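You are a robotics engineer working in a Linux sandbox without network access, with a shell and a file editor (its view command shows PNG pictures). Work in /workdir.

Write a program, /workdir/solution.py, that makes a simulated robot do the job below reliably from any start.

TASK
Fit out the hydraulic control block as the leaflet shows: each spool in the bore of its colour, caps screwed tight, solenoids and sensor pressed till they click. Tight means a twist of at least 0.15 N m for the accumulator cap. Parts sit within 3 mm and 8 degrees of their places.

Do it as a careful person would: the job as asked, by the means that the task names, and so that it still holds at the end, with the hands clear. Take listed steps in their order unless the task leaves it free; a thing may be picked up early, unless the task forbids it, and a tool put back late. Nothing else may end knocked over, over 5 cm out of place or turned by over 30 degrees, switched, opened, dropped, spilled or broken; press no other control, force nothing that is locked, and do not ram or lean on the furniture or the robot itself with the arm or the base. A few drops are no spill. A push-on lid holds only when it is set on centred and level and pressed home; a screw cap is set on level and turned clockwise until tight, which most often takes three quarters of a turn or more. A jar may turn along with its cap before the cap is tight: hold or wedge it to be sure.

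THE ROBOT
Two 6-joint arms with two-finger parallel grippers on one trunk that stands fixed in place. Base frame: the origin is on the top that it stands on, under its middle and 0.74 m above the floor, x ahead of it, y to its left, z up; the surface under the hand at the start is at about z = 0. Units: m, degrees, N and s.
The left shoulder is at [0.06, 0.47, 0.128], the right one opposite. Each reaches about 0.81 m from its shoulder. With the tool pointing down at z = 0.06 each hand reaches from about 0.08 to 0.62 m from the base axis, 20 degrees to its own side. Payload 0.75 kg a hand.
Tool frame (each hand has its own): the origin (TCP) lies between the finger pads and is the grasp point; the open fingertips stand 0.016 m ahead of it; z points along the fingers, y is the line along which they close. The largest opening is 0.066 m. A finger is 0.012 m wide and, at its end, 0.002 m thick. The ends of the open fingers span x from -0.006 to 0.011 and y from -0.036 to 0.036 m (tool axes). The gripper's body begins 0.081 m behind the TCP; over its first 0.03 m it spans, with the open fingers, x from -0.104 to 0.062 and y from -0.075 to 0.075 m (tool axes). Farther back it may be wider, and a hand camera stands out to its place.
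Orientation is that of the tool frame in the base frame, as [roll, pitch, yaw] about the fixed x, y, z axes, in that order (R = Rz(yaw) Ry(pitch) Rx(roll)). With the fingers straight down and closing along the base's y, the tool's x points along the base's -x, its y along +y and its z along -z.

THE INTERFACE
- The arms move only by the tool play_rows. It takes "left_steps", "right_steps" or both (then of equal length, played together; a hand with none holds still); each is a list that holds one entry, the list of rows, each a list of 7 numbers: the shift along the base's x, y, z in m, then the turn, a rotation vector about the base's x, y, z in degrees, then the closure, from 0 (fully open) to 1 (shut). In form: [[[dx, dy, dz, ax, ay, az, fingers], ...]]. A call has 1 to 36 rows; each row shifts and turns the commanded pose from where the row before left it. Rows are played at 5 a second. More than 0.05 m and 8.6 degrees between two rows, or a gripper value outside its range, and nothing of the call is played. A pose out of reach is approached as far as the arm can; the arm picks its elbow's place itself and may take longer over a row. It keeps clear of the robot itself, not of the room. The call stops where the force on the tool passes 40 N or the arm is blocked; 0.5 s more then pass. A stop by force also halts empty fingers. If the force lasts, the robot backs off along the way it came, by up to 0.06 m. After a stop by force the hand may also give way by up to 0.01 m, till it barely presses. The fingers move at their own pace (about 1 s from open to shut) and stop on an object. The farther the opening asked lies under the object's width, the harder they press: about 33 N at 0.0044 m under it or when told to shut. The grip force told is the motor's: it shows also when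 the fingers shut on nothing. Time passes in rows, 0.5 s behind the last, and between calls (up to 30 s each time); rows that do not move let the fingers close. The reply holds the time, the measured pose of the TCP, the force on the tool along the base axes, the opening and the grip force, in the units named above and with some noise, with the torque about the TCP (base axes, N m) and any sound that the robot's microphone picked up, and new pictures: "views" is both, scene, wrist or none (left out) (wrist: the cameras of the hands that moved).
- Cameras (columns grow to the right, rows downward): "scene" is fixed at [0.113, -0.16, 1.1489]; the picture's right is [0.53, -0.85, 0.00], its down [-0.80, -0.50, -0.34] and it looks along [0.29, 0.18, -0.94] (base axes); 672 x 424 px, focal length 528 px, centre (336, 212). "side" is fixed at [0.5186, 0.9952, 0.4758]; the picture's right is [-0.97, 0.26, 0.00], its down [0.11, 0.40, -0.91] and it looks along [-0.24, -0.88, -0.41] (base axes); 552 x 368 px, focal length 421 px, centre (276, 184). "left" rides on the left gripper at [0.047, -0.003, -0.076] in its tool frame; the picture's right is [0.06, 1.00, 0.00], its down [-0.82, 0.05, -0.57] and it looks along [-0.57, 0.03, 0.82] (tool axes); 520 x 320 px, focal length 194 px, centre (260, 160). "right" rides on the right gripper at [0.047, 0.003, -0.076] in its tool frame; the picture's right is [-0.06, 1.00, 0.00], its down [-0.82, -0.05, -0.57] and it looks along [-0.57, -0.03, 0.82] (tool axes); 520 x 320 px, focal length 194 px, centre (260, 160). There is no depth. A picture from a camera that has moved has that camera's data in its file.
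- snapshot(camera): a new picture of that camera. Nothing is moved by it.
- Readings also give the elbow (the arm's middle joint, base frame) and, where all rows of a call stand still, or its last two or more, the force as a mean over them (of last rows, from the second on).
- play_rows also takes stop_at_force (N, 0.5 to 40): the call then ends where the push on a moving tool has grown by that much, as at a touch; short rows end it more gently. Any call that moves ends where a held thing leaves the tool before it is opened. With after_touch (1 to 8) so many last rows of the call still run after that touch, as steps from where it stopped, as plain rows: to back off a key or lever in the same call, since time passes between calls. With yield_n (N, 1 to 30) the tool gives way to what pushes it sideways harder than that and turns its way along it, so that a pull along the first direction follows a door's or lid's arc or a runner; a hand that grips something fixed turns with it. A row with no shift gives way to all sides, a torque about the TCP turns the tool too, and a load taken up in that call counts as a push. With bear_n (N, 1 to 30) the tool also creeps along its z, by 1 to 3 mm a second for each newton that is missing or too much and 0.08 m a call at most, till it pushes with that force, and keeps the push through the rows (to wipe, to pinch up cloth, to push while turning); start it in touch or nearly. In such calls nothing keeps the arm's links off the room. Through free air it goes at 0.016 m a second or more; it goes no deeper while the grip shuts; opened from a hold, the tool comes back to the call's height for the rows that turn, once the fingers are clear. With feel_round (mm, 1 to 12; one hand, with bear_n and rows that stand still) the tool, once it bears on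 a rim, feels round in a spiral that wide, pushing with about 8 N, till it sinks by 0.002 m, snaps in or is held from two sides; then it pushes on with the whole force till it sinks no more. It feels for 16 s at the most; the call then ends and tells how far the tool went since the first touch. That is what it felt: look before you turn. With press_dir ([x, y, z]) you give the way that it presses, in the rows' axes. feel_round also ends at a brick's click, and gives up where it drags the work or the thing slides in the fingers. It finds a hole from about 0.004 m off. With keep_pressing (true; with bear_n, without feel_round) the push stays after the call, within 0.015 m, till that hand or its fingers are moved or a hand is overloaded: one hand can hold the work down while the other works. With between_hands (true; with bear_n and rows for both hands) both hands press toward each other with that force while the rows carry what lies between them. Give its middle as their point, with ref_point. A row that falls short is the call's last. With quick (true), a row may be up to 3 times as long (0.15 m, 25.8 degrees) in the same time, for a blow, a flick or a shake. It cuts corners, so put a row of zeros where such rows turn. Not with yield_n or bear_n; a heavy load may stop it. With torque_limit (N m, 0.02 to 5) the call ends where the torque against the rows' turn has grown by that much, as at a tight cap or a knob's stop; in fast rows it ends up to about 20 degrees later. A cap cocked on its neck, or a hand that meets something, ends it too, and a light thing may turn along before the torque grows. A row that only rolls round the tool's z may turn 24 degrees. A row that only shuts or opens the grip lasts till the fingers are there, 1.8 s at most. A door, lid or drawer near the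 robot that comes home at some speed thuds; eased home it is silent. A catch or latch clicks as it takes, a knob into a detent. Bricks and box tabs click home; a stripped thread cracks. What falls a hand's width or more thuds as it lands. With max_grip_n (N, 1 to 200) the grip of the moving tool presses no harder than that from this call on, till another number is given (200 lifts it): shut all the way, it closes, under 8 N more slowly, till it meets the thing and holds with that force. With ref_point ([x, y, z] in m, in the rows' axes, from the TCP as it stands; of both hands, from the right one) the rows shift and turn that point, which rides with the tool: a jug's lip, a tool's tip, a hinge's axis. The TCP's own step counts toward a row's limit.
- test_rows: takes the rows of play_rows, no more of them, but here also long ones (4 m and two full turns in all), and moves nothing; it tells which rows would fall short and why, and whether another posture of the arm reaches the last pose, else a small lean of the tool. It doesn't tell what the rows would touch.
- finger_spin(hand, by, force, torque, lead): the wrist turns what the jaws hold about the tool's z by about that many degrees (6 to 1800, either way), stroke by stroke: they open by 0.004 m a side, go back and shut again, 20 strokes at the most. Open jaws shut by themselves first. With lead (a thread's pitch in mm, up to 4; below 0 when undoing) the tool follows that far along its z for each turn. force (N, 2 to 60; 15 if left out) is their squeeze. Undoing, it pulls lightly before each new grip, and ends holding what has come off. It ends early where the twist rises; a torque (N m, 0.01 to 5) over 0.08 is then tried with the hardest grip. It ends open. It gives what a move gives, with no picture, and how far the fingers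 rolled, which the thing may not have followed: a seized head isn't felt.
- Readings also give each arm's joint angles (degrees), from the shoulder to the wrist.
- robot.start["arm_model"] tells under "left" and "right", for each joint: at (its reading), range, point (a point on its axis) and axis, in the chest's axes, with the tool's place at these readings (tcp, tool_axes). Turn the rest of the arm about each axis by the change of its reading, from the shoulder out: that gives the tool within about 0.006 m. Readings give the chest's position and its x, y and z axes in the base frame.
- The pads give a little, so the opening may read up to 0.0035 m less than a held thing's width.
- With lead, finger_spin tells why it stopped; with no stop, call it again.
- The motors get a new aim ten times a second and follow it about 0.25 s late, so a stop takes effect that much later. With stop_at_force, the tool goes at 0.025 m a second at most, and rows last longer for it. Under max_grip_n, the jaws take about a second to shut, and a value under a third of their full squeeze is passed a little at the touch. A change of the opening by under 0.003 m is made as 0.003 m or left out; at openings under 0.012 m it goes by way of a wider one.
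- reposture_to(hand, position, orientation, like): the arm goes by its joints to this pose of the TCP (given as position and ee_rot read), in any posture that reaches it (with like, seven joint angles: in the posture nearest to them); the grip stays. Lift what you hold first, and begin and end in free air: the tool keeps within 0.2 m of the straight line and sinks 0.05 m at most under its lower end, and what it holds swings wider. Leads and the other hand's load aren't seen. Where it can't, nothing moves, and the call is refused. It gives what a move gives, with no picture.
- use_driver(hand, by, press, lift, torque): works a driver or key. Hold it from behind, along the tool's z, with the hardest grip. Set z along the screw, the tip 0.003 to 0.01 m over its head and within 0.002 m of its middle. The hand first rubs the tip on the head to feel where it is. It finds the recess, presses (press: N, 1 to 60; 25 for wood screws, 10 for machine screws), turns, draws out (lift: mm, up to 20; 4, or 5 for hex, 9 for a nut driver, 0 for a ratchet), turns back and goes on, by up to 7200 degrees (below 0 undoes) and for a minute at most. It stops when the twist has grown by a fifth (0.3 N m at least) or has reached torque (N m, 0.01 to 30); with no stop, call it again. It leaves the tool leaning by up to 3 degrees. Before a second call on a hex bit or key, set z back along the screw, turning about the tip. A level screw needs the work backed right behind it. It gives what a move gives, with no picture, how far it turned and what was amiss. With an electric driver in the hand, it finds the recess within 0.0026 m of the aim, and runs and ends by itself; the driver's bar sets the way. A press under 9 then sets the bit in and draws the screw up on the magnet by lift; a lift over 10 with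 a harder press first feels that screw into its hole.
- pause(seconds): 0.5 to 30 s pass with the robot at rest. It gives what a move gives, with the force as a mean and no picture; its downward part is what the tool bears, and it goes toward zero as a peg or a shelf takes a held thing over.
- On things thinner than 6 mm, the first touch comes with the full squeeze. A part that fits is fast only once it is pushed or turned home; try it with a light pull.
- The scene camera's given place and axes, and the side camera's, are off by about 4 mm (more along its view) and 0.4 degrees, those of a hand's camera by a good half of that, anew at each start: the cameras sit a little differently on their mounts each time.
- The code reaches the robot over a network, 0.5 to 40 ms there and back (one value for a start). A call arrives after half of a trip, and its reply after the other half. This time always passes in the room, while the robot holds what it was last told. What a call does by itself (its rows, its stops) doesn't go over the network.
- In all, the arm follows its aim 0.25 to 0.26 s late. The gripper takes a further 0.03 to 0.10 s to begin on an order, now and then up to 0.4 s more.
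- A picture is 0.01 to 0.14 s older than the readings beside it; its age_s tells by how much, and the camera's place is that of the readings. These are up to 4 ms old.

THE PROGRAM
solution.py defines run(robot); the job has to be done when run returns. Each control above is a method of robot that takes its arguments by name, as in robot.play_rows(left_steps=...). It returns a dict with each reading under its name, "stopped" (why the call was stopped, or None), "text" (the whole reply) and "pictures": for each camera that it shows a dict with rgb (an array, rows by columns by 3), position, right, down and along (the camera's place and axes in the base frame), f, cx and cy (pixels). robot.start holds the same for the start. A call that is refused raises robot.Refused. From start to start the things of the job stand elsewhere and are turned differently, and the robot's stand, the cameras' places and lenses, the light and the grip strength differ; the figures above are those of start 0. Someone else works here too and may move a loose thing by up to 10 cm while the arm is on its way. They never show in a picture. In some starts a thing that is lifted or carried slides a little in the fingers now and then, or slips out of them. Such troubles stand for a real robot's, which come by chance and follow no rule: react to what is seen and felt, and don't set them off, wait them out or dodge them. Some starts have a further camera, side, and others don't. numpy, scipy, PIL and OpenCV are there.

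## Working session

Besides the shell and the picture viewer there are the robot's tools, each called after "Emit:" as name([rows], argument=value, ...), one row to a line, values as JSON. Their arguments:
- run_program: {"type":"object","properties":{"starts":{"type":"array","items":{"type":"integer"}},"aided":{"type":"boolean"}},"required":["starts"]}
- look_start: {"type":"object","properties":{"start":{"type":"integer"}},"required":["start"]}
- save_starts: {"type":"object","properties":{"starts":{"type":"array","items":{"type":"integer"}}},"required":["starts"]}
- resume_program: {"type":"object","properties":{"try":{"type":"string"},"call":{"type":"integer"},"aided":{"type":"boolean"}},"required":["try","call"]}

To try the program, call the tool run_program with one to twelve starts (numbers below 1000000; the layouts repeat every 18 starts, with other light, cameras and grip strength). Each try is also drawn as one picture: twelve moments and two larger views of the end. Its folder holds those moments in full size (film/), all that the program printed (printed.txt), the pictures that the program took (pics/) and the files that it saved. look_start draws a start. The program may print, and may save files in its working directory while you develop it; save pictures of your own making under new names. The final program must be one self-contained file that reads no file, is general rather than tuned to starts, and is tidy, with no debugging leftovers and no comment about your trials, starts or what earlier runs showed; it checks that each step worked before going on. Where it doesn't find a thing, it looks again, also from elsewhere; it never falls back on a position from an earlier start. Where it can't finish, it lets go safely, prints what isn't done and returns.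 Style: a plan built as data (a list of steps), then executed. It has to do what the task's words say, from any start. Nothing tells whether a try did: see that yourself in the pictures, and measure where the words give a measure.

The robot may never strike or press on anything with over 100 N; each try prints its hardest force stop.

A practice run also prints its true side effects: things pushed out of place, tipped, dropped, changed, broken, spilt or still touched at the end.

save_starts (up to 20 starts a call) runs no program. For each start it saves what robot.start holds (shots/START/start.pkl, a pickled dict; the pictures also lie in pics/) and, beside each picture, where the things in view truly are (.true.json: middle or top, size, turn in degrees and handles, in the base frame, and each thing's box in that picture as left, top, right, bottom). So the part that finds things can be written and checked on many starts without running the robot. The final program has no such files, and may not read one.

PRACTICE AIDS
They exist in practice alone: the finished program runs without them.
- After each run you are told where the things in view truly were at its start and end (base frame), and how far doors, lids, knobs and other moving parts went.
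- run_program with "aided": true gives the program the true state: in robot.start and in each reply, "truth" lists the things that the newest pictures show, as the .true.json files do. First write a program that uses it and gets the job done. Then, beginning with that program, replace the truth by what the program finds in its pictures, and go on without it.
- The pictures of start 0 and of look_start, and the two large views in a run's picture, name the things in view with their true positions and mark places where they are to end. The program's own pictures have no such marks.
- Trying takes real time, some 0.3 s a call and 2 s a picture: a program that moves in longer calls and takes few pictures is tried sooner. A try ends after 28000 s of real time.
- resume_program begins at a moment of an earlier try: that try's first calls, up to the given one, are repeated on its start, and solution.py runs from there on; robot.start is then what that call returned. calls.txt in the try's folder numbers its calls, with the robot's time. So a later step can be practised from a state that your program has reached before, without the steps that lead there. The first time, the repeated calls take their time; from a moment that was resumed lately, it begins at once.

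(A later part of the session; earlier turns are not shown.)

```bash
cd /workdir && ls && wc -l src/*.py && cat src/a_geom.py src/b_block.py
```

```text
base0.py
build.py
cal0.py
cams003.pkl
dev_base.py
e10.py
e11.py
e12.py
e13.py
e6.py
e8.py
e9.py
exp_base.py
fit1.py
fit2.py
fit3.py
hull.npy
kin.py
lib.py
mech.py
mont.py
o1.txt
o2.txt
par.sh
pics
rect.py
runs
sfm.py
shots
solution.py
src
start0
t_base.py
t_block.py
t_cal.py
t_col.py
t_dbg.py
t_find.py
t_fr.py
t_furn.py
t_lag.py
t_lag2.py
t_map.py
t_model.py
t_plan.py
t_plan0.py
t_recal.py
t_set.py
t_tab.py
util.py
v
  145 src/a_geom.py
  117 src/b_block.py
  126 src/c_calib.py
   89 src/c_space.py
  182 src/d_arm.py
  114 src/e_parts.py
   65 src/f_colour.py
   77 src/g_bench.py
  174 src/h_find.py
  155 src/i_plan.py
 1244 total
"""Fits out the hydraulic control block in the order of its leaflet."""
import time
from dataclasses import dataclass, field, replace
from functools import cached_property

import cv2
import numpy as np
from scipy import ndimage
from scipy.optimize import least_squares, minimize
from scipy.spatial.transform import Rotation

MM = 1e-3
DEG = np.pi / 180
UP = np.array([0.0, 0.0, 1.0])
HANDS = ("left", "right")


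# ---------------------------------------------------------------- geometry

def rot_y(angle):
    c, s = np.cos(angle), np.sin(angle)
    return np.array([[c, 0, s], [0, 1, 0], [-s, 0, c]])


def rot_z(angle):
    c, s = np.cos(angle), np.sin(angle)
    return np.array([[c, -s, 0], [s, c, 0], [0, 0, 1]])


def from_rotvec(vector):
    return cv2.Rodrigues(np.asarray(vector, float))[0]


def to_rotvec(matrix):
    return Rotation.from_matrix(matrix).as_rotvec()


def unit(vector):
    return np.asarray(vector, float) / np.linalg.norm(vector)


def wrap(angle):
    return (angle + np.pi) % (2 * np.pi) - np.pi


def heading(angle):
    return np.array([np.cos(angle), np.sin(angle), 0.0])


def tool_axes(azimuth, tilt=0.0):
    """Fingers down, the hand camera facing `azimuth`, the fingertips swung that way by `tilt`."""
    return rot_z(azimuth) @ rot_y(-tilt) @ np.diag([-1.0, 1.0, -1.0])


class Kinematics:
    """A six-joint arm with a spherical wrist, measured from the robot's own arm model."""

    def __init__(self, model, chest):
        used = [0, 1, 3, 4, 5, 6]
        points, axes = np.array(model["point"])[used], np.array(model["axis"])[used]
        self.limits = np.radians(np.array(model["range"])[used])
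        self.shoulder = points[1] + np.round(chest, 3)
        side = np.sign(axes[0, 2])
        self.signs = np.array([side, 1, 1, side, 1, side])
        self.upper = np.linalg.norm(points[2] - points[1])
        self.fore = np.linalg.norm(points[4] - points[2])
        self.tool = np.linalg.norm(np.array(model["tcp"]) - points[4])
        self.crank = np.arccos((points[2] - points[1])[2] / self.upper)
        lean = np.sign((points[2] - points[1]) @ heading(np.radians(model["at"][0]) * side))
        self.crank = lean * self.crank - np.radians(model["at"][1])

    def chain(self, q):
        """Elbow, wrist and TCP positions and the tool's axes."""
        q = q * self.signs
        waist = rot_z(q[0])
        elbow = self.shoulder + (waist @ rot_y(q[1] + self.crank))[:, 2] * self.upper
        forearm = waist @ rot_y(q[1] + q[2])
        wrist = elbow + forearm[:, 2] * self.fore
        axes = forearm @ rot_z(q[3]) @ rot_y(q[4]) @ rot_z(q[5])
        return elbow, wrist, wrist + axes[:, 2] * self.tool, axes

    def forward(self, q):
        return self.chain(q)[2:]

    def inverse(self, position, axes):
        """The elbow-up joint angles for a pose, or None if it is too far."""
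        w = position - self.tool * axes[:, 2] - self.shoulder
        radius, a, b = np.hypot(w[0], w[1]), self.upper, self.fore
        cosine = (w @ w - a * a - b * b) / (2 * a * b)
        if abs(cosine) > 1:
            return None
        bend = np.arccos(cosine)
        q0 = np.arctan2(w[1], w[0])
        q1 = np.arctan2(radius, w[2]) - np.arctan2(b * np.sin(bend), a + b * cosine) - self.crank
        q2 = bend + self.crank
        m = (rot_z(q0) @ rot_y(q1 + q2)).T @ axes
        wrist = np.arctan2(m[1, 2], m[0, 2]), np.arccos(np.clip(m[2, 2], -1, 1)), np.arctan2(m[2, 1], -m[2, 0])
        return np.array([q0, q1, q2, *wrist]) * self.signs


@dataclass(eq=False)
class View:
    """A picture with its camera's place; the columns of `axes` are right, down and along."""
    rgb: np.ndarray
    position: np.ndarray
    axes: np.ndarray
    f: float
    centre: np.ndarray
    hand: str = None
    joints: np.ndarray = None
    gap: float = None
    free: np.ndarray = None
    labels: np.ndarray = None

    @classmethod
    def of(cls, picture):
        axes = Rotation.from_matrix(np.array([picture[k] for k in ("right", "down", "along")]).T).as_matrix()
        return cls(np.asarray(picture["rgb"]), np.array(picture["position"], float), axes, picture["f"],
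                   np.array([picture["cx"], picture["cy"]]) - 0.5)

    def project(self, points):
        local = (np.asarray(points) - self.position) @ self.axes
        depth = local[..., 2:]
        return np.where(depth > 0.01, self.f * local[..., :2] / np.maximum(depth, 0.01) + self.centre, -1e4)

    def rays(self, pixels):
        flat = (np.asarray(pixels, float) - self.centre) / self.f
        return np.concatenate([flat, np.ones_like(flat[..., :1])], -1) @ self.axes.T

    def on_plane(self, pixels, height):
        rays = self.rays(pixels)
        return self.position + rays * ((height - self.position[2]) / np.minimum(rays[..., 2:], -1e-6))

    def sees(self, pixels):
        """Which pixels lie in the picture and are not hidden by the fingers."""
        free = np.ones(self.rgb.shape[:2], np.uint8) if self.free is None else self.free.astype(np.uint8)
        return sample(free, pixels, cv2.INTER_NEAREST, cv2.BORDER_CONSTANT) > 0


def sample(image, pixels, how=cv2.INTER_LINEAR, border=cv2.BORDER_REPLICATE):
    """The image's values at an array of (column, row) positions."""
    grid = np.asarray(pixels, np.float32)
    flat = grid.reshape(-1, grid.shape[-2], 2) if grid.ndim > 2 else grid.reshape(1, -1, 2)
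    return cv2.remap(image, flat, None, how, borderMode=border).reshape(grid.shape[:-1] + image.shape[2:])


# ---------------------------------------------------------------- the block

BLOCK_TOP = 76 * MM
BLOCK_HALF = np.array([55, 105]) * MM
RING_RADIUS = 17 * MM
COLOURS = ("red", "green", "blue", "gold")
BORES = {name: np.array([x * MM, y * MM, BLOCK_TOP]) for name, x, y in (
    ("red", 27.5, 75), ("green", 27.5, 25), ("blue", 27.5, -25), ("gold", 27.5, -75),
    ("left accumulator", -27.5, 75), ("strainer", -27.5, 25), ("sensor", -27.5, -25),
    ("right accumulator", -27.5, -75))}


def on_block(block, local):
    """Base coordinates of points given in the frame of a block that stands at (x, y, yaw)."""
    return np.asarray(local) @ rot_z(block[2]).T + [block[0], block[1], 0]


def ring_tints(rgb):
    """How strongly each pixel shows the red, green, blue and gold of the rings."""
    r, g, b = np.moveaxis(rgb.astype(np.float32), -1, 0)
    tints = [r - np.maximum(g, b) - 0.7 * np.abs(g - b), g - np.maximum(r, b), b - np.maximum(r, g),
             np.minimum(r, g) - b - 0.7 * np.abs(r - g)]
    return [np.clip((t - 12) / 25, 0, 1) for t in tints]


def ring_scores(view, xs, ys):
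    """For each colour, how well a ring centred on each grid point fits the picture."""
    step = xs[1] - xs[0]
    grid = np.stack([*np.meshgrid(xs, ys, indexing="ij"), np.full((len(xs), len(ys)), BLOCK_TOP)], -1)
    pixels = view.project(grid)
    seen = view.sees(pixels)
    span = np.arange(-26 * MM, 26.1 * MM, step)
    radius = np.hypot(*np.meshgrid(span, span))
    band = (np.abs(radius - RING_RADIUS) < 2.6 * MM).astype(np.float32)
    rest = ((radius < 12 * MM) | ((radius > 22 * MM) & (radius < 26 * MM))).astype(np.float32)
    kernel = band / band.sum() - 1.5 * rest / rest.sum()
    return [cv2.filter2D(sample(t, pixels) * seen, -1, kernel) for t in ring_tints(view.rgb)]


def find_block(view):
    """The block's (x, y, yaw) from its row of coloured rings, or None if they don't show."""
    step = 2 * MM
    xs, ys = np.arange(0.1, 0.7, step), np.arange(-0.4, 0.4, step)
    scores = [np.clip(cv2.dilate(s, np.ones((3, 3))), 0, 0.4) for s in ring_scores(view, xs, ys)]
    best = (0, None)
    for yaw in np.arange(-180, 180, 2) * DEG:
        shifts = [on_block((0, 0, yaw), BORES[c])[:2] / step for c in COLOURS]
        stack = np.array([cv2.warpAffine(s, np.float32([[1, 0, -dy], [0, 1, -dx]]), s.shape[::-1])
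                          for s, (dx, dy) in zip(scores, shifts)])
        total = np.sqrt(stack).sum(0)
        i, j = np.unravel_index(total.argmax(), total.shape)
        if total[i, j] > best[0] and (stack[:, i, j] > 0.08).sum() >= 3:
            best = (total[i, j], np.array([xs[i], ys[j], yaw]))
    return best[1]


def ring_centres(view, block):
    """(block point, pixel) for the middle of each ring that shows near where it is expected."""
    step = 1.5 * MM
    xs, ys = (np.arange(-0.15, 0.15, step) + c for c in block[:2])
    found = []
    for colour, score in zip(COLOURS, ring_scores(view, xs, ys)):
        x, y, _ = on_block(block, BORES[colour])
        score = score * (np.hypot(*np.meshgrid(xs - x, ys - y, indexing="ij")) < 0.05)
        i, j = np.unravel_index(score.argmax(), score.shape)
        if score[i, j] > 0.22:
            found.append((BORES[colour], view.project([xs[i], ys[j], BLOCK_TOP])))
    return found


def block_edges(view, block, reach):
    """Points of the rings and of the top's outline with the pixels where they show.

    Each is looked for across its line, up to `reach` from where it is expected.
    Returns block points, pixels, the lines' normals in the picture and weights."""
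    angles = np.arange(0, 360, 9) * DEG
    radial = np.stack([np.cos(angles), np.sin(angles), 0 * angles], -1)
    points = [BORES[c] + RING_RADIUS * radial for c in COLOURS]
    normals = [radial] * 4
    for axis in (0, 1):
        along = np.arange(-BLOCK_HALF[1 - axis] + 0.01, BLOCK_HALF[1 - axis] - 0.009, 0.005)
        for sign in (-1, 1):
            side = np.full((len(along), 3), BLOCK_TOP)
            side[:, axis], side[:, 1 - axis] = sign * BLOCK_HALF[axis], along
            points.append(side)
            normals.append(np.tile(sign * np.eye(3)[axis], (len(along), 1)))
    points, normals = np.vstack(points), np.vstack(normals)
    step, half = 0.2 * MM, 16
    offsets = np.arange(-round(reach / step) - half, round(reach / step) + half + 1) * step
    pixels = view.project(on_block(block, points[:, None] + offsets[:, None] * normals[:, None]))
    seen = view.sees(pixels).all(1)
    rgb = sample(view.rgb.astype(np.float32), pixels)
    tints = ring_tints(rgb)
    span = np.arange(-half, half + 1) * step
    ridge = np.exp(-0.5 * (span / (1.5 * MM)) ** 2) * (1 - (span / (1.5 * MM)) ** 2)
    ridge -= ridge.mean()
    edge = -span * np.exp(-0.5 * (span / (0.7 * MM)) ** 2)
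    kept = []
    for i in np.flatnonzero(seen):
        ring = i // len(angles)
        kernel = -ridge if ring < 4 else edge
        response = np.correlate(rgb[i].min(1), kernel / np.abs(kernel).sum() * 2)
        k = response.argmax()
        if not 0 < k < len(response) - 1 or response[k] < 20:
            continue
        if ring < 4 and tints[ring][i, k + half] < 0.3:
            continue
        a, b, c = response[k - 1:k + 2]
        offset = offsets[k + half] + step * 0.5 * (a - c) / (a - 2 * b + c)
        spot = points[i] + offset * normals[i]
        here, beside = view.project(on_block(block, [spot, spot + MM * np.cross(UP, normals[i])]))
        tangent = unit(beside - here)
        kept.append([*points[i], *here, tangent[1], -tangent[0], 1.0 if ring < 4 else 0.4])
    kept = np.array(kept).reshape(-1, 8)
    return kept[:, :3], kept[:, 3:5], kept[:, 5:7], kept[:, 7]
```

```bash
cd /workdir && cat src/c_calib.py src/c_space.py
```

```text
# ---------------------------------------------------------------- calibration

class Calibration:
    """Where an arm and its camera truly are.

    The errors are the joints' offsets, the shift and turn of the camera's mount, and the shift and tilt of the arm's foot."""
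    SPREAD = np.array([2.5 * DEG] * 6 + [2.5 * MM] * 3 + [0.25 * DEG] * 3 + [3 * MM, 3 * MM, 1.2 * MM] + [0.35 * DEG] * 2)

    def __init__(self, kinematics, tool_pose, view):
        position, axes = tool_pose
        self.kinematics = kinematics
        self.mount = axes.T @ (view.position - position), axes.T @ view.axes
        self.set(np.zeros(len(self.SPREAD)))

    def set(self, errors):
        self.errors = errors
        self.tilt = from_rotvec([*errors[15:], 0])
        self.shift = errors[12:15] + self.kinematics.shoulder - self.tilt @ self.kinematics.shoulder

    def chain(self, joints):
        """The true elbow, wrist and TCP positions and the tool's axes at these joint readings."""
        *points, axes = self.kinematics.chain(joints + self.errors[:6])
        return *(np.array(points) @ self.tilt.T + self.shift), self.tilt @ axes

    def tool(self, joints):
        return self.chain(joints)[2:]

    def joints(self, position, axes):
        """The joint readings that put the tool at a true pose, or None."""
        q = self.kinematics.inverse((position - self.shift) @ self.tilt, self.tilt.T @ axes)
        return None if q is None else q - self.errors[:6]

    def camera(self, position, axes):
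        return (position + axes @ (self.mount[0] + self.errors[6:9]),
                axes @ self.mount[1] @ from_rotvec(self.errors[9:12]))

    def locate(self, view):
        view.position, view.axes = self.camera(*self.tool(view.joints))
        return view

    def prepare(self, view, margin=2.5):
        """Gives a hand camera's view its true place and masks the fingers, with a margin in pixels."""
        view.free = finger_mask(view, *self.camera(np.zeros(3), np.eye(3)), margin)
        return self.locate(view)


@dataclass
class Fix:
    """A camera's pose in the block's frame as one picture shows it; `root` weighs a miss of that pose."""
    view: View
    position: np.ndarray
    axes: np.ndarray
    root: np.ndarray
    points: int


def resect(view, block, points, pixels, normals, weights, noise):
    """Fits the camera's pose to block points that show at the given pixels, across the given normals."""
    back = rot_z(-block[2])
    position, axes = back @ (view.position - [block[0], block[1], 0]), back @ view.axes
    loose = np.diag([1 / 0.05 ** 2] * 3 + [1 / 0.2 ** 2] * 3)
    for width in (30, 10, 4, 2, 2, 2):
        arms = points - position
        local = arms @ axes
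        flat = local[:, :2] / local[:, 2:]
        miss = ((view.f * flat + view.centre - pixels) * normals).sum(1)
        slope = np.c_[normals, -(normals * flat).sum(1)] * view.f / local[:, 2:] @ axes.T
        jacobian = np.c_[-slope, np.cross(slope, arms)]
        trust = (weights / noise) ** 2 / (1 + (miss / noise / width) ** 2)
        information = jacobian.T * trust @ jacobian + loose
        step = -np.linalg.solve(information, jacobian.T @ (trust * miss))
        position, axes = position + step[:3], from_rotvec(step[3:]) @ axes
    reading = np.diag([(0.2 * MM) ** 2] * 3 + [(0.05 * DEG) ** 2] * 3)
    root = np.linalg.cholesky(np.linalg.inv(np.linalg.inv(information) + reading)).T
    return Fix(view, position, axes, root, int((np.abs(miss) < 2 * noise).sum()))


def rough_fix(view, block):
    found = ring_centres(view, block)
    if len(found) < 3:
        return None
    points, pixels = (np.repeat(column, 2, axis=0) for column in zip(*found))
    return resect(view, block, points, pixels, np.tile(np.eye(2), (len(found), 1)), 1.0, 1.5)


def fine_fix(view, block, reach=2.5 * MM):
    edges = block_edges(view, block, reach)
    return resect(view, block, *edges, 0.3) if len(edges[0]) >= 30 else None


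def adjust(calibrations, block, fixes):
    """Fits both arms' errors and the block's pose to the fixes. Returns that pose and each fix's miss."""
    spread = np.r_[Calibration.SPREAD, Calibration.SPREAD, 0.02, 0.02, 5 * DEG]

    def unpack(x):
        for hand, errors in zip(HANDS, np.split((x * spread)[:-3], 2)):
            calibrations[hand].set(errors)
        return block + (x * spread)[-3:]

    def misses(x):
        *middle, yaw = unpack(x)
        back, rows = rot_z(-yaw), []
        for fix in fixes:
            view = calibrations[fix.view.hand].locate(fix.view)
            turn = cv2.Rodrigues(back @ view.axes @ fix.axes.T)[0].ravel()
            rows.append(fix.root @ np.r_[back @ (view.position - [*middle, 0]) - fix.position, turn])
        return np.array(rows)

    x = np.r_[calibrations["left"].errors, calibrations["right"].errors, 0, 0, 0] / spread
    for width in (1000, 10, 4):
        trust = 1 / np.sqrt(1 + (misses(x) ** 2).sum(1, keepdims=True) / width ** 2)
        x = least_squares(lambda y: np.r_[(misses(y) * trust).ravel(), y], x, max_nfev=4).x
    return unpack(x), np.linalg.norm(misses(x), axis=1)


def calibrate(calibrations, block, views):
    """Calibrates the arms on pictures of the block. Returns its pose, the fixes and their misses."""
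    for measure, margin in ((rough_fix, 6), (rough_fix, 6), (lambda v, b: fine_fix(v, b, 4 * MM), 10), (fine_fix, 5)):
        fixes = [measure(calibrations[view.hand].prepare(view, margin), block) for view in views]
        fixes = [fix for fix in fixes if fix is not None]
        if not fixes:
            return block, [], np.zeros(0)
        block, misses = adjust(calibrations, block, fixes)
    return block, fixes, misses


# ---------------------------------------------------------------- room and hand

@dataclass
class Solid:
    """A box whose edges along its z are rounded; rounded all the way it is a cylinder."""
    centre: np.ndarray
    axes: np.ndarray
    half: np.ndarray
    rounding: float = 0.0

    @classmethod
    def standing(cls, x, y, yaw, half, height, rounding=0.0):
        return cls(np.array([x, y, height / 2]), rot_z(yaw), np.array([*half, height / 2]), rounding)

    def distance(self, points):
        local = np.abs((points - self.centre) @ self.axes) - self.half
        x, y, z = local[..., 0] + self.rounding, local[..., 1] + self.rounding, local[..., 2]
        side = np.hypot(np.maximum(x, 0), np.maximum(y, 0)) + np.minimum(np.maximum(x, y), 0) - self.rounding
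        return np.hypot(np.maximum(side, 0), np.maximum(z, 0)) + np.minimum(np.maximum(side, z), 0)

    def lattice(self, step):
        """Points all over the box."""
        spans = [np.linspace(-h, h, int(np.ceil(2 * h / step)) + 1) for h in self.half]
        local = np.stack(np.meshgrid(*spans), -1).reshape(-1, 3)
        return local[(np.abs(local) > self.half - 1e-9).any(1)] @ self.axes.T + self.centre


def tool_box(low, high):
    low, high = np.array(low) * MM, np.array(high) * MM
    return Solid((low + high) / 2, np.eye(3), (high - low) / 2).lattice(13 * MM)


# A finger's sections in the tool frame: z, its two ends in x, its inner and outer face beyond half the opening.
FINGER = np.array([[16, -3, 9, 0, 2.5], [8, -6, 10, 1, 4.5], [0, -9, 12, 2, 7], [-10, -14, 14, 3, 11],
                   [-20, -19, 18, 4, 15], [-32, -24, 22, 6, 20], [-45, -29, 27, 7, 25], [-60, -26, 26, 7, 25]]) * MM
HAND_BODY = np.vstack([tool_box((-25, -75, -100), (25, 75, -72)), tool_box((-40, -25, -130), (30, 25, -100)),
                       tool_box((40, -12, -90), (63, 12, -66)), tool_box((-112, -23, -130), (-55, 23, -91))])
PAD = np.array([3, 0, 16]) * MM


def finger_points(gap, side):
    return np.array([[x, side * (gap / 2 + y), z] for z, back, front, inner, outer in FINGER
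                     for x in np.linspace(back, front, 2 + int((front - back) / 0.008)) for y in (inner, outer)])


def hand_shape(gap, load=None):
    """Points of the hand and of a part that it holds, in the tool frame, and how much room each needs around it."""
    fingers = np.vstack([finger_points(gap, side) for side in (-1, 1)])
    carried = np.zeros((0, 3)) if load is None else load.rims()
    needs = np.r_[(PAD[2] - fingers[:, 2]) * 0.03, np.full(len(HAND_BODY), 5 * MM), np.zeros(len(carried))]
    return np.vstack([fingers, HAND_BODY, carried]), needs


def room_for(points, needs, solids, enough=0.04):
    """The least room left between the points and the solids or the bench, up to `enough`."""
    middle = (points.min(0) + points.max(0)) / 2
    reach = np.linalg.norm(points - middle, axis=1).max() + needs.max()
    least = min(enough, (points[:, 2] - needs).min())
    for solid in solids:
        if solid.distance(middle) < reach + least:
            least = min(least, (solid.distance(points) - needs).min())
    return least


def finger_mask(view, offset, axes, margin):
    """The pixels that the fingers leave free for a camera at this place in the tool frame."""
    own = View(view.rgb, offset, axes, view.f, view.centre)
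    mask = np.zeros(view.rgb.shape[:2], np.uint8)
    for side in (-1, 1):
        points = finger_points(view.gap, side)
        for z0, z1 in zip(FINGER[:-1, 0], FINGER[1:, 0]):
            piece = own.project(points[(points[:, 2] <= z0) & (points[:, 2] >= z1)])
            cv2.fillConvexPoly(mask, cv2.convexHull(piece.round().astype(np.int32)), 1)
        foot = own.project(points[points[:, 2] <= -45 * MM])
        foot = np.vstack([foot, foot + [0, 400], foot + [side * 400, 200]])
        cv2.fillConvexPoly(mask, cv2.convexHull(foot.round().astype(np.int32)), 1)
    return cv2.distanceTransform(1 - mask, cv2.DIST_L2, 3) > margin


def covered(view, solids):
    """The pixels in which one of the solids stands."""
    mask = np.zeros(view.rgb.shape[:2], np.uint8)
    for solid in solids:
        pixels = view.project(solid.lattice(max(solid.half.max() / 4, 0.01)))
        pixels = pixels[pixels[:, 0] > -9999]
        if len(pixels) > 2:
            cv2.fillConvexPoly(mask, cv2.convexHull(pixels.round().astype(np.int32)), 1)
    return mask > 0
```

```bash
cd /workdir && cat src/d_arm.py src/e_parts.py
```

```text
# ---------------------------------------------------------------- the arms

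OPENING = 66 * MM
ROW_SHIFT, ROW_TURN, MOST_ROWS = 0.045, 8 * DEG, 36


class Trouble(Exception):
    """Something didn't go as it should."""


def closure_for(gap):
    return float(np.clip(1 - gap / OPENING, 0, 1))


class Link:
    """The robot and its newest reply."""

    def __init__(self, robot):
        self.robot, self.reply = robot, robot.start

    def call(self, control, **arguments):
        try:
            reply = getattr(self.robot, control)(**arguments)
        except self.robot.Refused as refusal:
            raise Trouble(f"{control} was refused: {refusal}") from None
        if "left_position" in reply:
            self.reply = reply
        return reply


class Arm:
    """One arm, moved by its true poses. Joint angles are always those that the motors read."""
    def __init__(self, link, hand):
        self.link, self.hand = link, hand
        start = link.reply
        self.kinematics = Kinematics(start["arm_model"][hand], start["chest position"])
        self.calibration = Calibration(self.kinematics, self.reading, View.of(start["pictures"][hand]))
        self.command, self.closure, self.trim = self.reading, 0.0, np.zeros(6)

    def read(self, name):
        return self.link.reply[f"{self.hand}_{name}"]

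    @property
    def reading(self):
        return np.array(self.read("position")), Rotation.from_euler("xyz", self.read("ee_rot"), True).as_matrix()

    @property
    def joints(self):
        return self.kinematics.inverse(*self.reading)

    @property
    def pose(self):
        return self.calibration.tool(self.joints)

    @property
    def gap(self):
        return self.read("finger_gap")

    def solve(self, position, axes):
        """Joint angles for a true pose that the arm takes with ease, or None."""
        q = self.calibration.joints(position, axes)
        if q is None:
            return None
        wrist = self.kinematics.chain(q)[1] - self.kinematics.shoulder
        low, high = np.array([[-60, -60, 26, -110, 12, -165], [72, 85, 150, 110, 120, 165]]) * DEG
        return q if (q > low).all() and (q < high).all() and np.hypot(*wrist[:2]) > 0.17 else None

    def line(self, start, end, step):
        """Joint angles along the straight line between two true poses, or None."""
        turn = to_rotvec(end[1] @ start[1].T)
        count = int(max(np.linalg.norm(end[0] - start[0]) / step, np.linalg.norm(turn) / (150 * DEG * step))) + 1
        path = [self.calibration.joints(start[0] + (end[0] - start[0]) * t, from_rotvec(turn * t) @ start[1])
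                for t in np.arange(1, count + 1) / count]
        return None if any(q is None for q in path) else path

    def rows(self, path):
        """Rows that take the command through the given joint angles."""
        rows = []
        for q in path:
            position, axes = self.kinematics.forward(q)
            shift, turn = position - self.command[0], to_rotvec(axes @ self.command[1].T)
            count = int(max(np.linalg.norm(shift) / ROW_SHIFT, np.linalg.norm(turn) / ROW_TURN)) + 1
            rows += [[*(shift / count).tolist(), *(turn / count / DEG).tolist(), self.closure]] * count
            self.command = position, axes
        return rows

    def play(self, rows, **options):
        """Plays rows and tells whether they ran to their end."""
        for first in range(0, len(rows), MOST_ROWS):
            reply = self.link.call("play_rows", **{f"{self.hand}_steps": [rows[first:first + MOST_ROWS]]}, **options)
            if reply["stopped"] or any("out of reach" in key for key in reply):
                self.command = self.reading
                return False
        return True

    def still(self, count=1):
        return [[0.0] * 6 + [self.closure]] * count

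    def lag(self, q, way):
        """How far the joints stay beyond their command after moving up (way 1) or down (-1), or at rest (0)."""
        _, wrist, position, _ = self.kinematics.chain(q)
        inner, outer = (np.hypot(*(p - self.kinematics.shoulder)[:2]) for p in (wrist, position))
        sag = [0, 2.6 * inner + 0.85 * outer - 0.3, 0.42,
               -0.5 * np.sin(q[3]) * np.sin(q[4]) * np.sin(q[1] + q[2]), 0.65 * (outer - inner), 0]
        friction = [0.17, 0.25 + 1.7 * inner, 0.47, 0.15, 0.3, 0.15]
        return (np.array(sag) - way * np.array(friction)) * DEG

    def leading(self, path):
        """Commands that run ahead of a path by the joints' lag, and one that then holds its end."""
        commands, last, way = [], self.joints, np.zeros(6)
        for q in path:
            moves = np.abs(q - last) > 0.06 * DEG
            way, last = np.where(moves, np.sign(q - last), way), np.where(moves, q, last)
            commands.append(q + self.trim - self.lag(q, way))
        return commands + [commands[-1], path[-1] + self.trim - self.lag(path[-1], 0)]

    def follow(self, path, **options):
        if not self.play(self.rows(self.leading(path)), **options):
            raise Trouble(f"the {self.hand} arm was stopped: {self.link.reply['stopped']}")

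    def reposture(self, q):
        """Goes to joint angles by an absolute order, so that the command is known again."""
        position, axes = self.kinematics.forward(q)
        self.link.call("reposture_to", hand=self.hand, position=position.tolist(),
                       orientation=Rotation.from_matrix(axes).as_euler("xyz", True).tolist())
        self.command = position, axes

    def tips(self, q):
        position, axes = self.calibration.tool(q)
        return position + axes @ PAD

    def room(self, q, shape, solids, enough=0.04):
        """The room left around the hand, shaped as given, and the forearm."""
        elbow, wrist, position, axes = self.calibration.chain(q)
        links = np.vstack([np.linspace(elbow, wrist, 8), np.linspace(wrist, position - 0.145 * axes[:, 2], 3)])
        return min(room_for(shape[0] @ axes.T + position, shape[1], solids, enough),
                   room_for(links, np.full(len(links), 40 * MM), solids, enough))

    def raised(self, q, height):
        """A way up from a posture until the TCP is that high, drawn in where the reach demands it."""
        position, axes = self.calibration.tool(q)
        if position[2] >= height:
            return [q]
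        inward = unit((self.kinematics.shoulder - position) * [1, 1, 0])
        for pull in np.arange(0, 0.16, 0.03):
            top = position + UP * (height - position[2]) + pull * inward
            if self.solve(top, axes) is not None:
                return [q] + (self.line((position, axes), (top, axes), 0.025) or [])
        return [q]

    def route(self, goal, shape, solids, margin):
        """The lowest free way from here to the goal, or None."""
        start = self.joints
        margin = min([margin] + [0.7 * self.room(q, shape, solids) for q in (start, goal)])
        for height in (0, 0.08, 0.11, 0.14, 0.17, 0.2, 0.24, 0.28, 0.33):
            up, down = self.raised(start, height), self.raised(goal, height)[::-1]
            count = int(np.max(np.abs(down[0] - up[-1]) / [4, 4, 5, 7, 7, 7]) / DEG) + 1
            way = up[:-1] + list(np.linspace(up[-1], down[0], count + 1)) + down[1:]
            checks = way[1:-1] + [(a + b) / 2 for a, b in zip(way, way[1:])]
            if all(self.room(q, shape, solids, margin) >= margin for q in checks):
                return way[1:]
        return None

    def grip(self, gap, **options):
        self.closure = closure_for(gap)
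        self.play(self.still(2), **options)

    def look(self):
        reply = self.link.call("snapshot", camera=self.hand)
        view = View.of(reply["pictures"][self.hand])
        offset, mount = self.calibration.mount
        axes = view.axes @ mount.T
        view.hand, view.gap = self.hand, self.gap
        view.joints = self.kinematics.inverse(view.position - axes @ offset, axes)
        return self.calibration.prepare(view)

    def aim(self, point, azimuth, tilt, distance, row=70):
        """The tool pose that shows a point at the given row of the picture's middle column."""
        axes = tool_axes(azimuth, tilt)
        offset, camera = self.calibration.camera(np.zeros(3), axes)
        return point - distance * camera @ unit([0, (row - 160) / 194, 1]) - offset, axes

# ---------------------------------------------------------------- the parts

@dataclass(frozen=True)
class Kind:
    """A turned part. Its sections, from the foot that goes into the bore, are (length, radius, colour) in mm.

    `grip` is how far over the foot the fingertips take it and `entry` how deep they may put it in. `ends` is the colour
    of its end faces if that is another, and one that `lies` is no good at standing on its foot."""
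    name: str
    grip: float
    entry: float
    sections: tuple
    ends: str = None
    lies: bool = False

    @cached_property
    def steps(self):
        """Where the sections begin and end, from the middle."""
        ends = np.cumsum([0] + [s[0] for s in self.sections]) * MM
        return ends - ends[-1] / 2

    @cached_property
    def radii(self):
        return np.array([s[1] for s in self.sections]) * MM

    @property
    def length(self):
        return 2 * self.steps[-1]

    @property
    def radius(self):
        return self.radii.max()

    @property
    def width(self):
        """The width between the fingertips."""
        return 2 * self.radii[np.searchsorted(self.steps, self.grip - self.length / 2) - 1]

    @property
    def reversible(self):
        return len(self.sections) == 1


KINDS = {kind.name: kind for kind in (
    Kind("accumulator spring", 11 * MM, 9 * MM, ((22, 10, "orange"),)),
    Kind("piston", 8.5 * MM, 7 * MM, ((16, 11.5, "steel"),), ends="white"),
    Kind("cap", 10.5 * MM, 5 * MM, ((6, 11.5, "steel"), (14, 15, "grey"))),
    Kind("valve spring", 10.5 * MM, 9 * MM, ((20, 7, "wire"),)),
    *(Kind(f"{colour} spool", 17 * MM, 14 * MM, ((34, 7.5, colour),)) for colour in COLOURS),
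    Kind("solenoid", 25 * MM, 9 * MM, ((9.5, 7.5, "steel"), (29, 14, "gold"), (5, 13.5, "black"), (9.5, 6, "black")), lies=True),
    Kind("strainer", 22 * MM, 15 * MM, ((23, 9.5, "mesh"), (13, 9.5, "white"))),
    Kind("sensor", 26 * MM, 13 * MM, ((14, 4.75, "gold"), (5, 9.5, "gold"), (15, 8.5, "teal"), (7, 6, "teal")), lies=True))}


def frame_about(axis):
    """Some axes whose z is the given one; unless that is upright, their y is level."""
    y = unit(np.cross(UP, axis) if abs(axis[2]) < 0.99 else np.cross(axis, [1.0, 0, 0]))
    return np.stack([np.cross(y, axis), y, axis], 1)


@dataclass(eq=False)
class Part:
    """A part at a place. Its axis points from its foot to its head."""
    kind: Kind
    centre: np.ndarray
    axis: np.ndarray

    @classmethod
    def resting(cls, kind, x, y, axis, ground=0.0):
        part = cls(kind, np.array([x, y, 0.0]), np.asarray(axis, float))
        part.centre[2] = ground + part.depth(part.axis[2])
        return part

    def depth(self, rise):
        """How far the part reaches below its middle when its axis rises by this much."""
        rise = np.asarray(rise)[..., None]
        ends = np.maximum(-rise * self.kind.steps[:-1], -rise * self.kind.steps[1:])
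        return (ends + self.kind.radii * np.sqrt(np.maximum(1 - rise ** 2, 0))).max(-1)

    def point(self, height):
        """The point of the axis at a height over the foot."""
        return self.centre + (height - self.kind.length / 2) * self.axis

    def moved(self, position, axes):
        """The part in the base frame, if it is given in a frame with this pose."""
        return Part(self.kind, position + axes @ self.centre, axes @ self.axis)

    def seen_from(self, position, axes):
        return Part(self.kind, (self.centre - position) @ axes, self.axis @ axes)

    def solids(self):
        steps, axes = self.kind.steps, frame_about(self.axis)
        return [Solid(self.centre + self.axis * (a + b) / 2, axes, np.array([r, r, (b - a) / 2]), r)
                for a, b, r in zip(steps, steps[1:], self.kind.radii)]

    def rims(self):
        """Points round the ends of the sections."""
        ring = np.array([heading(a) for a in np.arange(0, 360, 45) * DEG])
        return np.vstack([(ring * s.half[0] + end * s.half * UP) @ s.axes.T + s.centre for s in self.solids() for end in (-1, 1)])

    def cast(self, origin, rays, swell=0.0):
        """How many ray lengths away each ray meets the part (inf if it doesn't), on which section, and if on an end."""
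        start = origin - self.centre
        z0, dz = start @ self.axis, rays @ self.axis + 1e-12
        a, b = (rays * rays).sum(-1) - dz * dz + 1e-12, rays @ start - z0 * dz
        steps, radii = self.kind.steps[:, None], self.kind.radii[:, None] + swell
        square = b * b - a * (start @ start - z0 * z0 - radii ** 2)
        root, low, high = np.sqrt(np.maximum(square, 0)), (steps[:-1] - swell - z0) / dz, (steps[1:] + swell - z0) / dz
        wall, end = (-b - root) / a, np.minimum(low, high)
        enter, leave = np.maximum(wall, end), np.minimum((-b + root) / a, np.maximum(low, high))
        enter = np.where((square > 0) & (enter < leave), enter, np.inf)
        section = enter.argmin(0)
        return enter.min(0), section, (end > wall)[section, np.arange(len(rays))]
```

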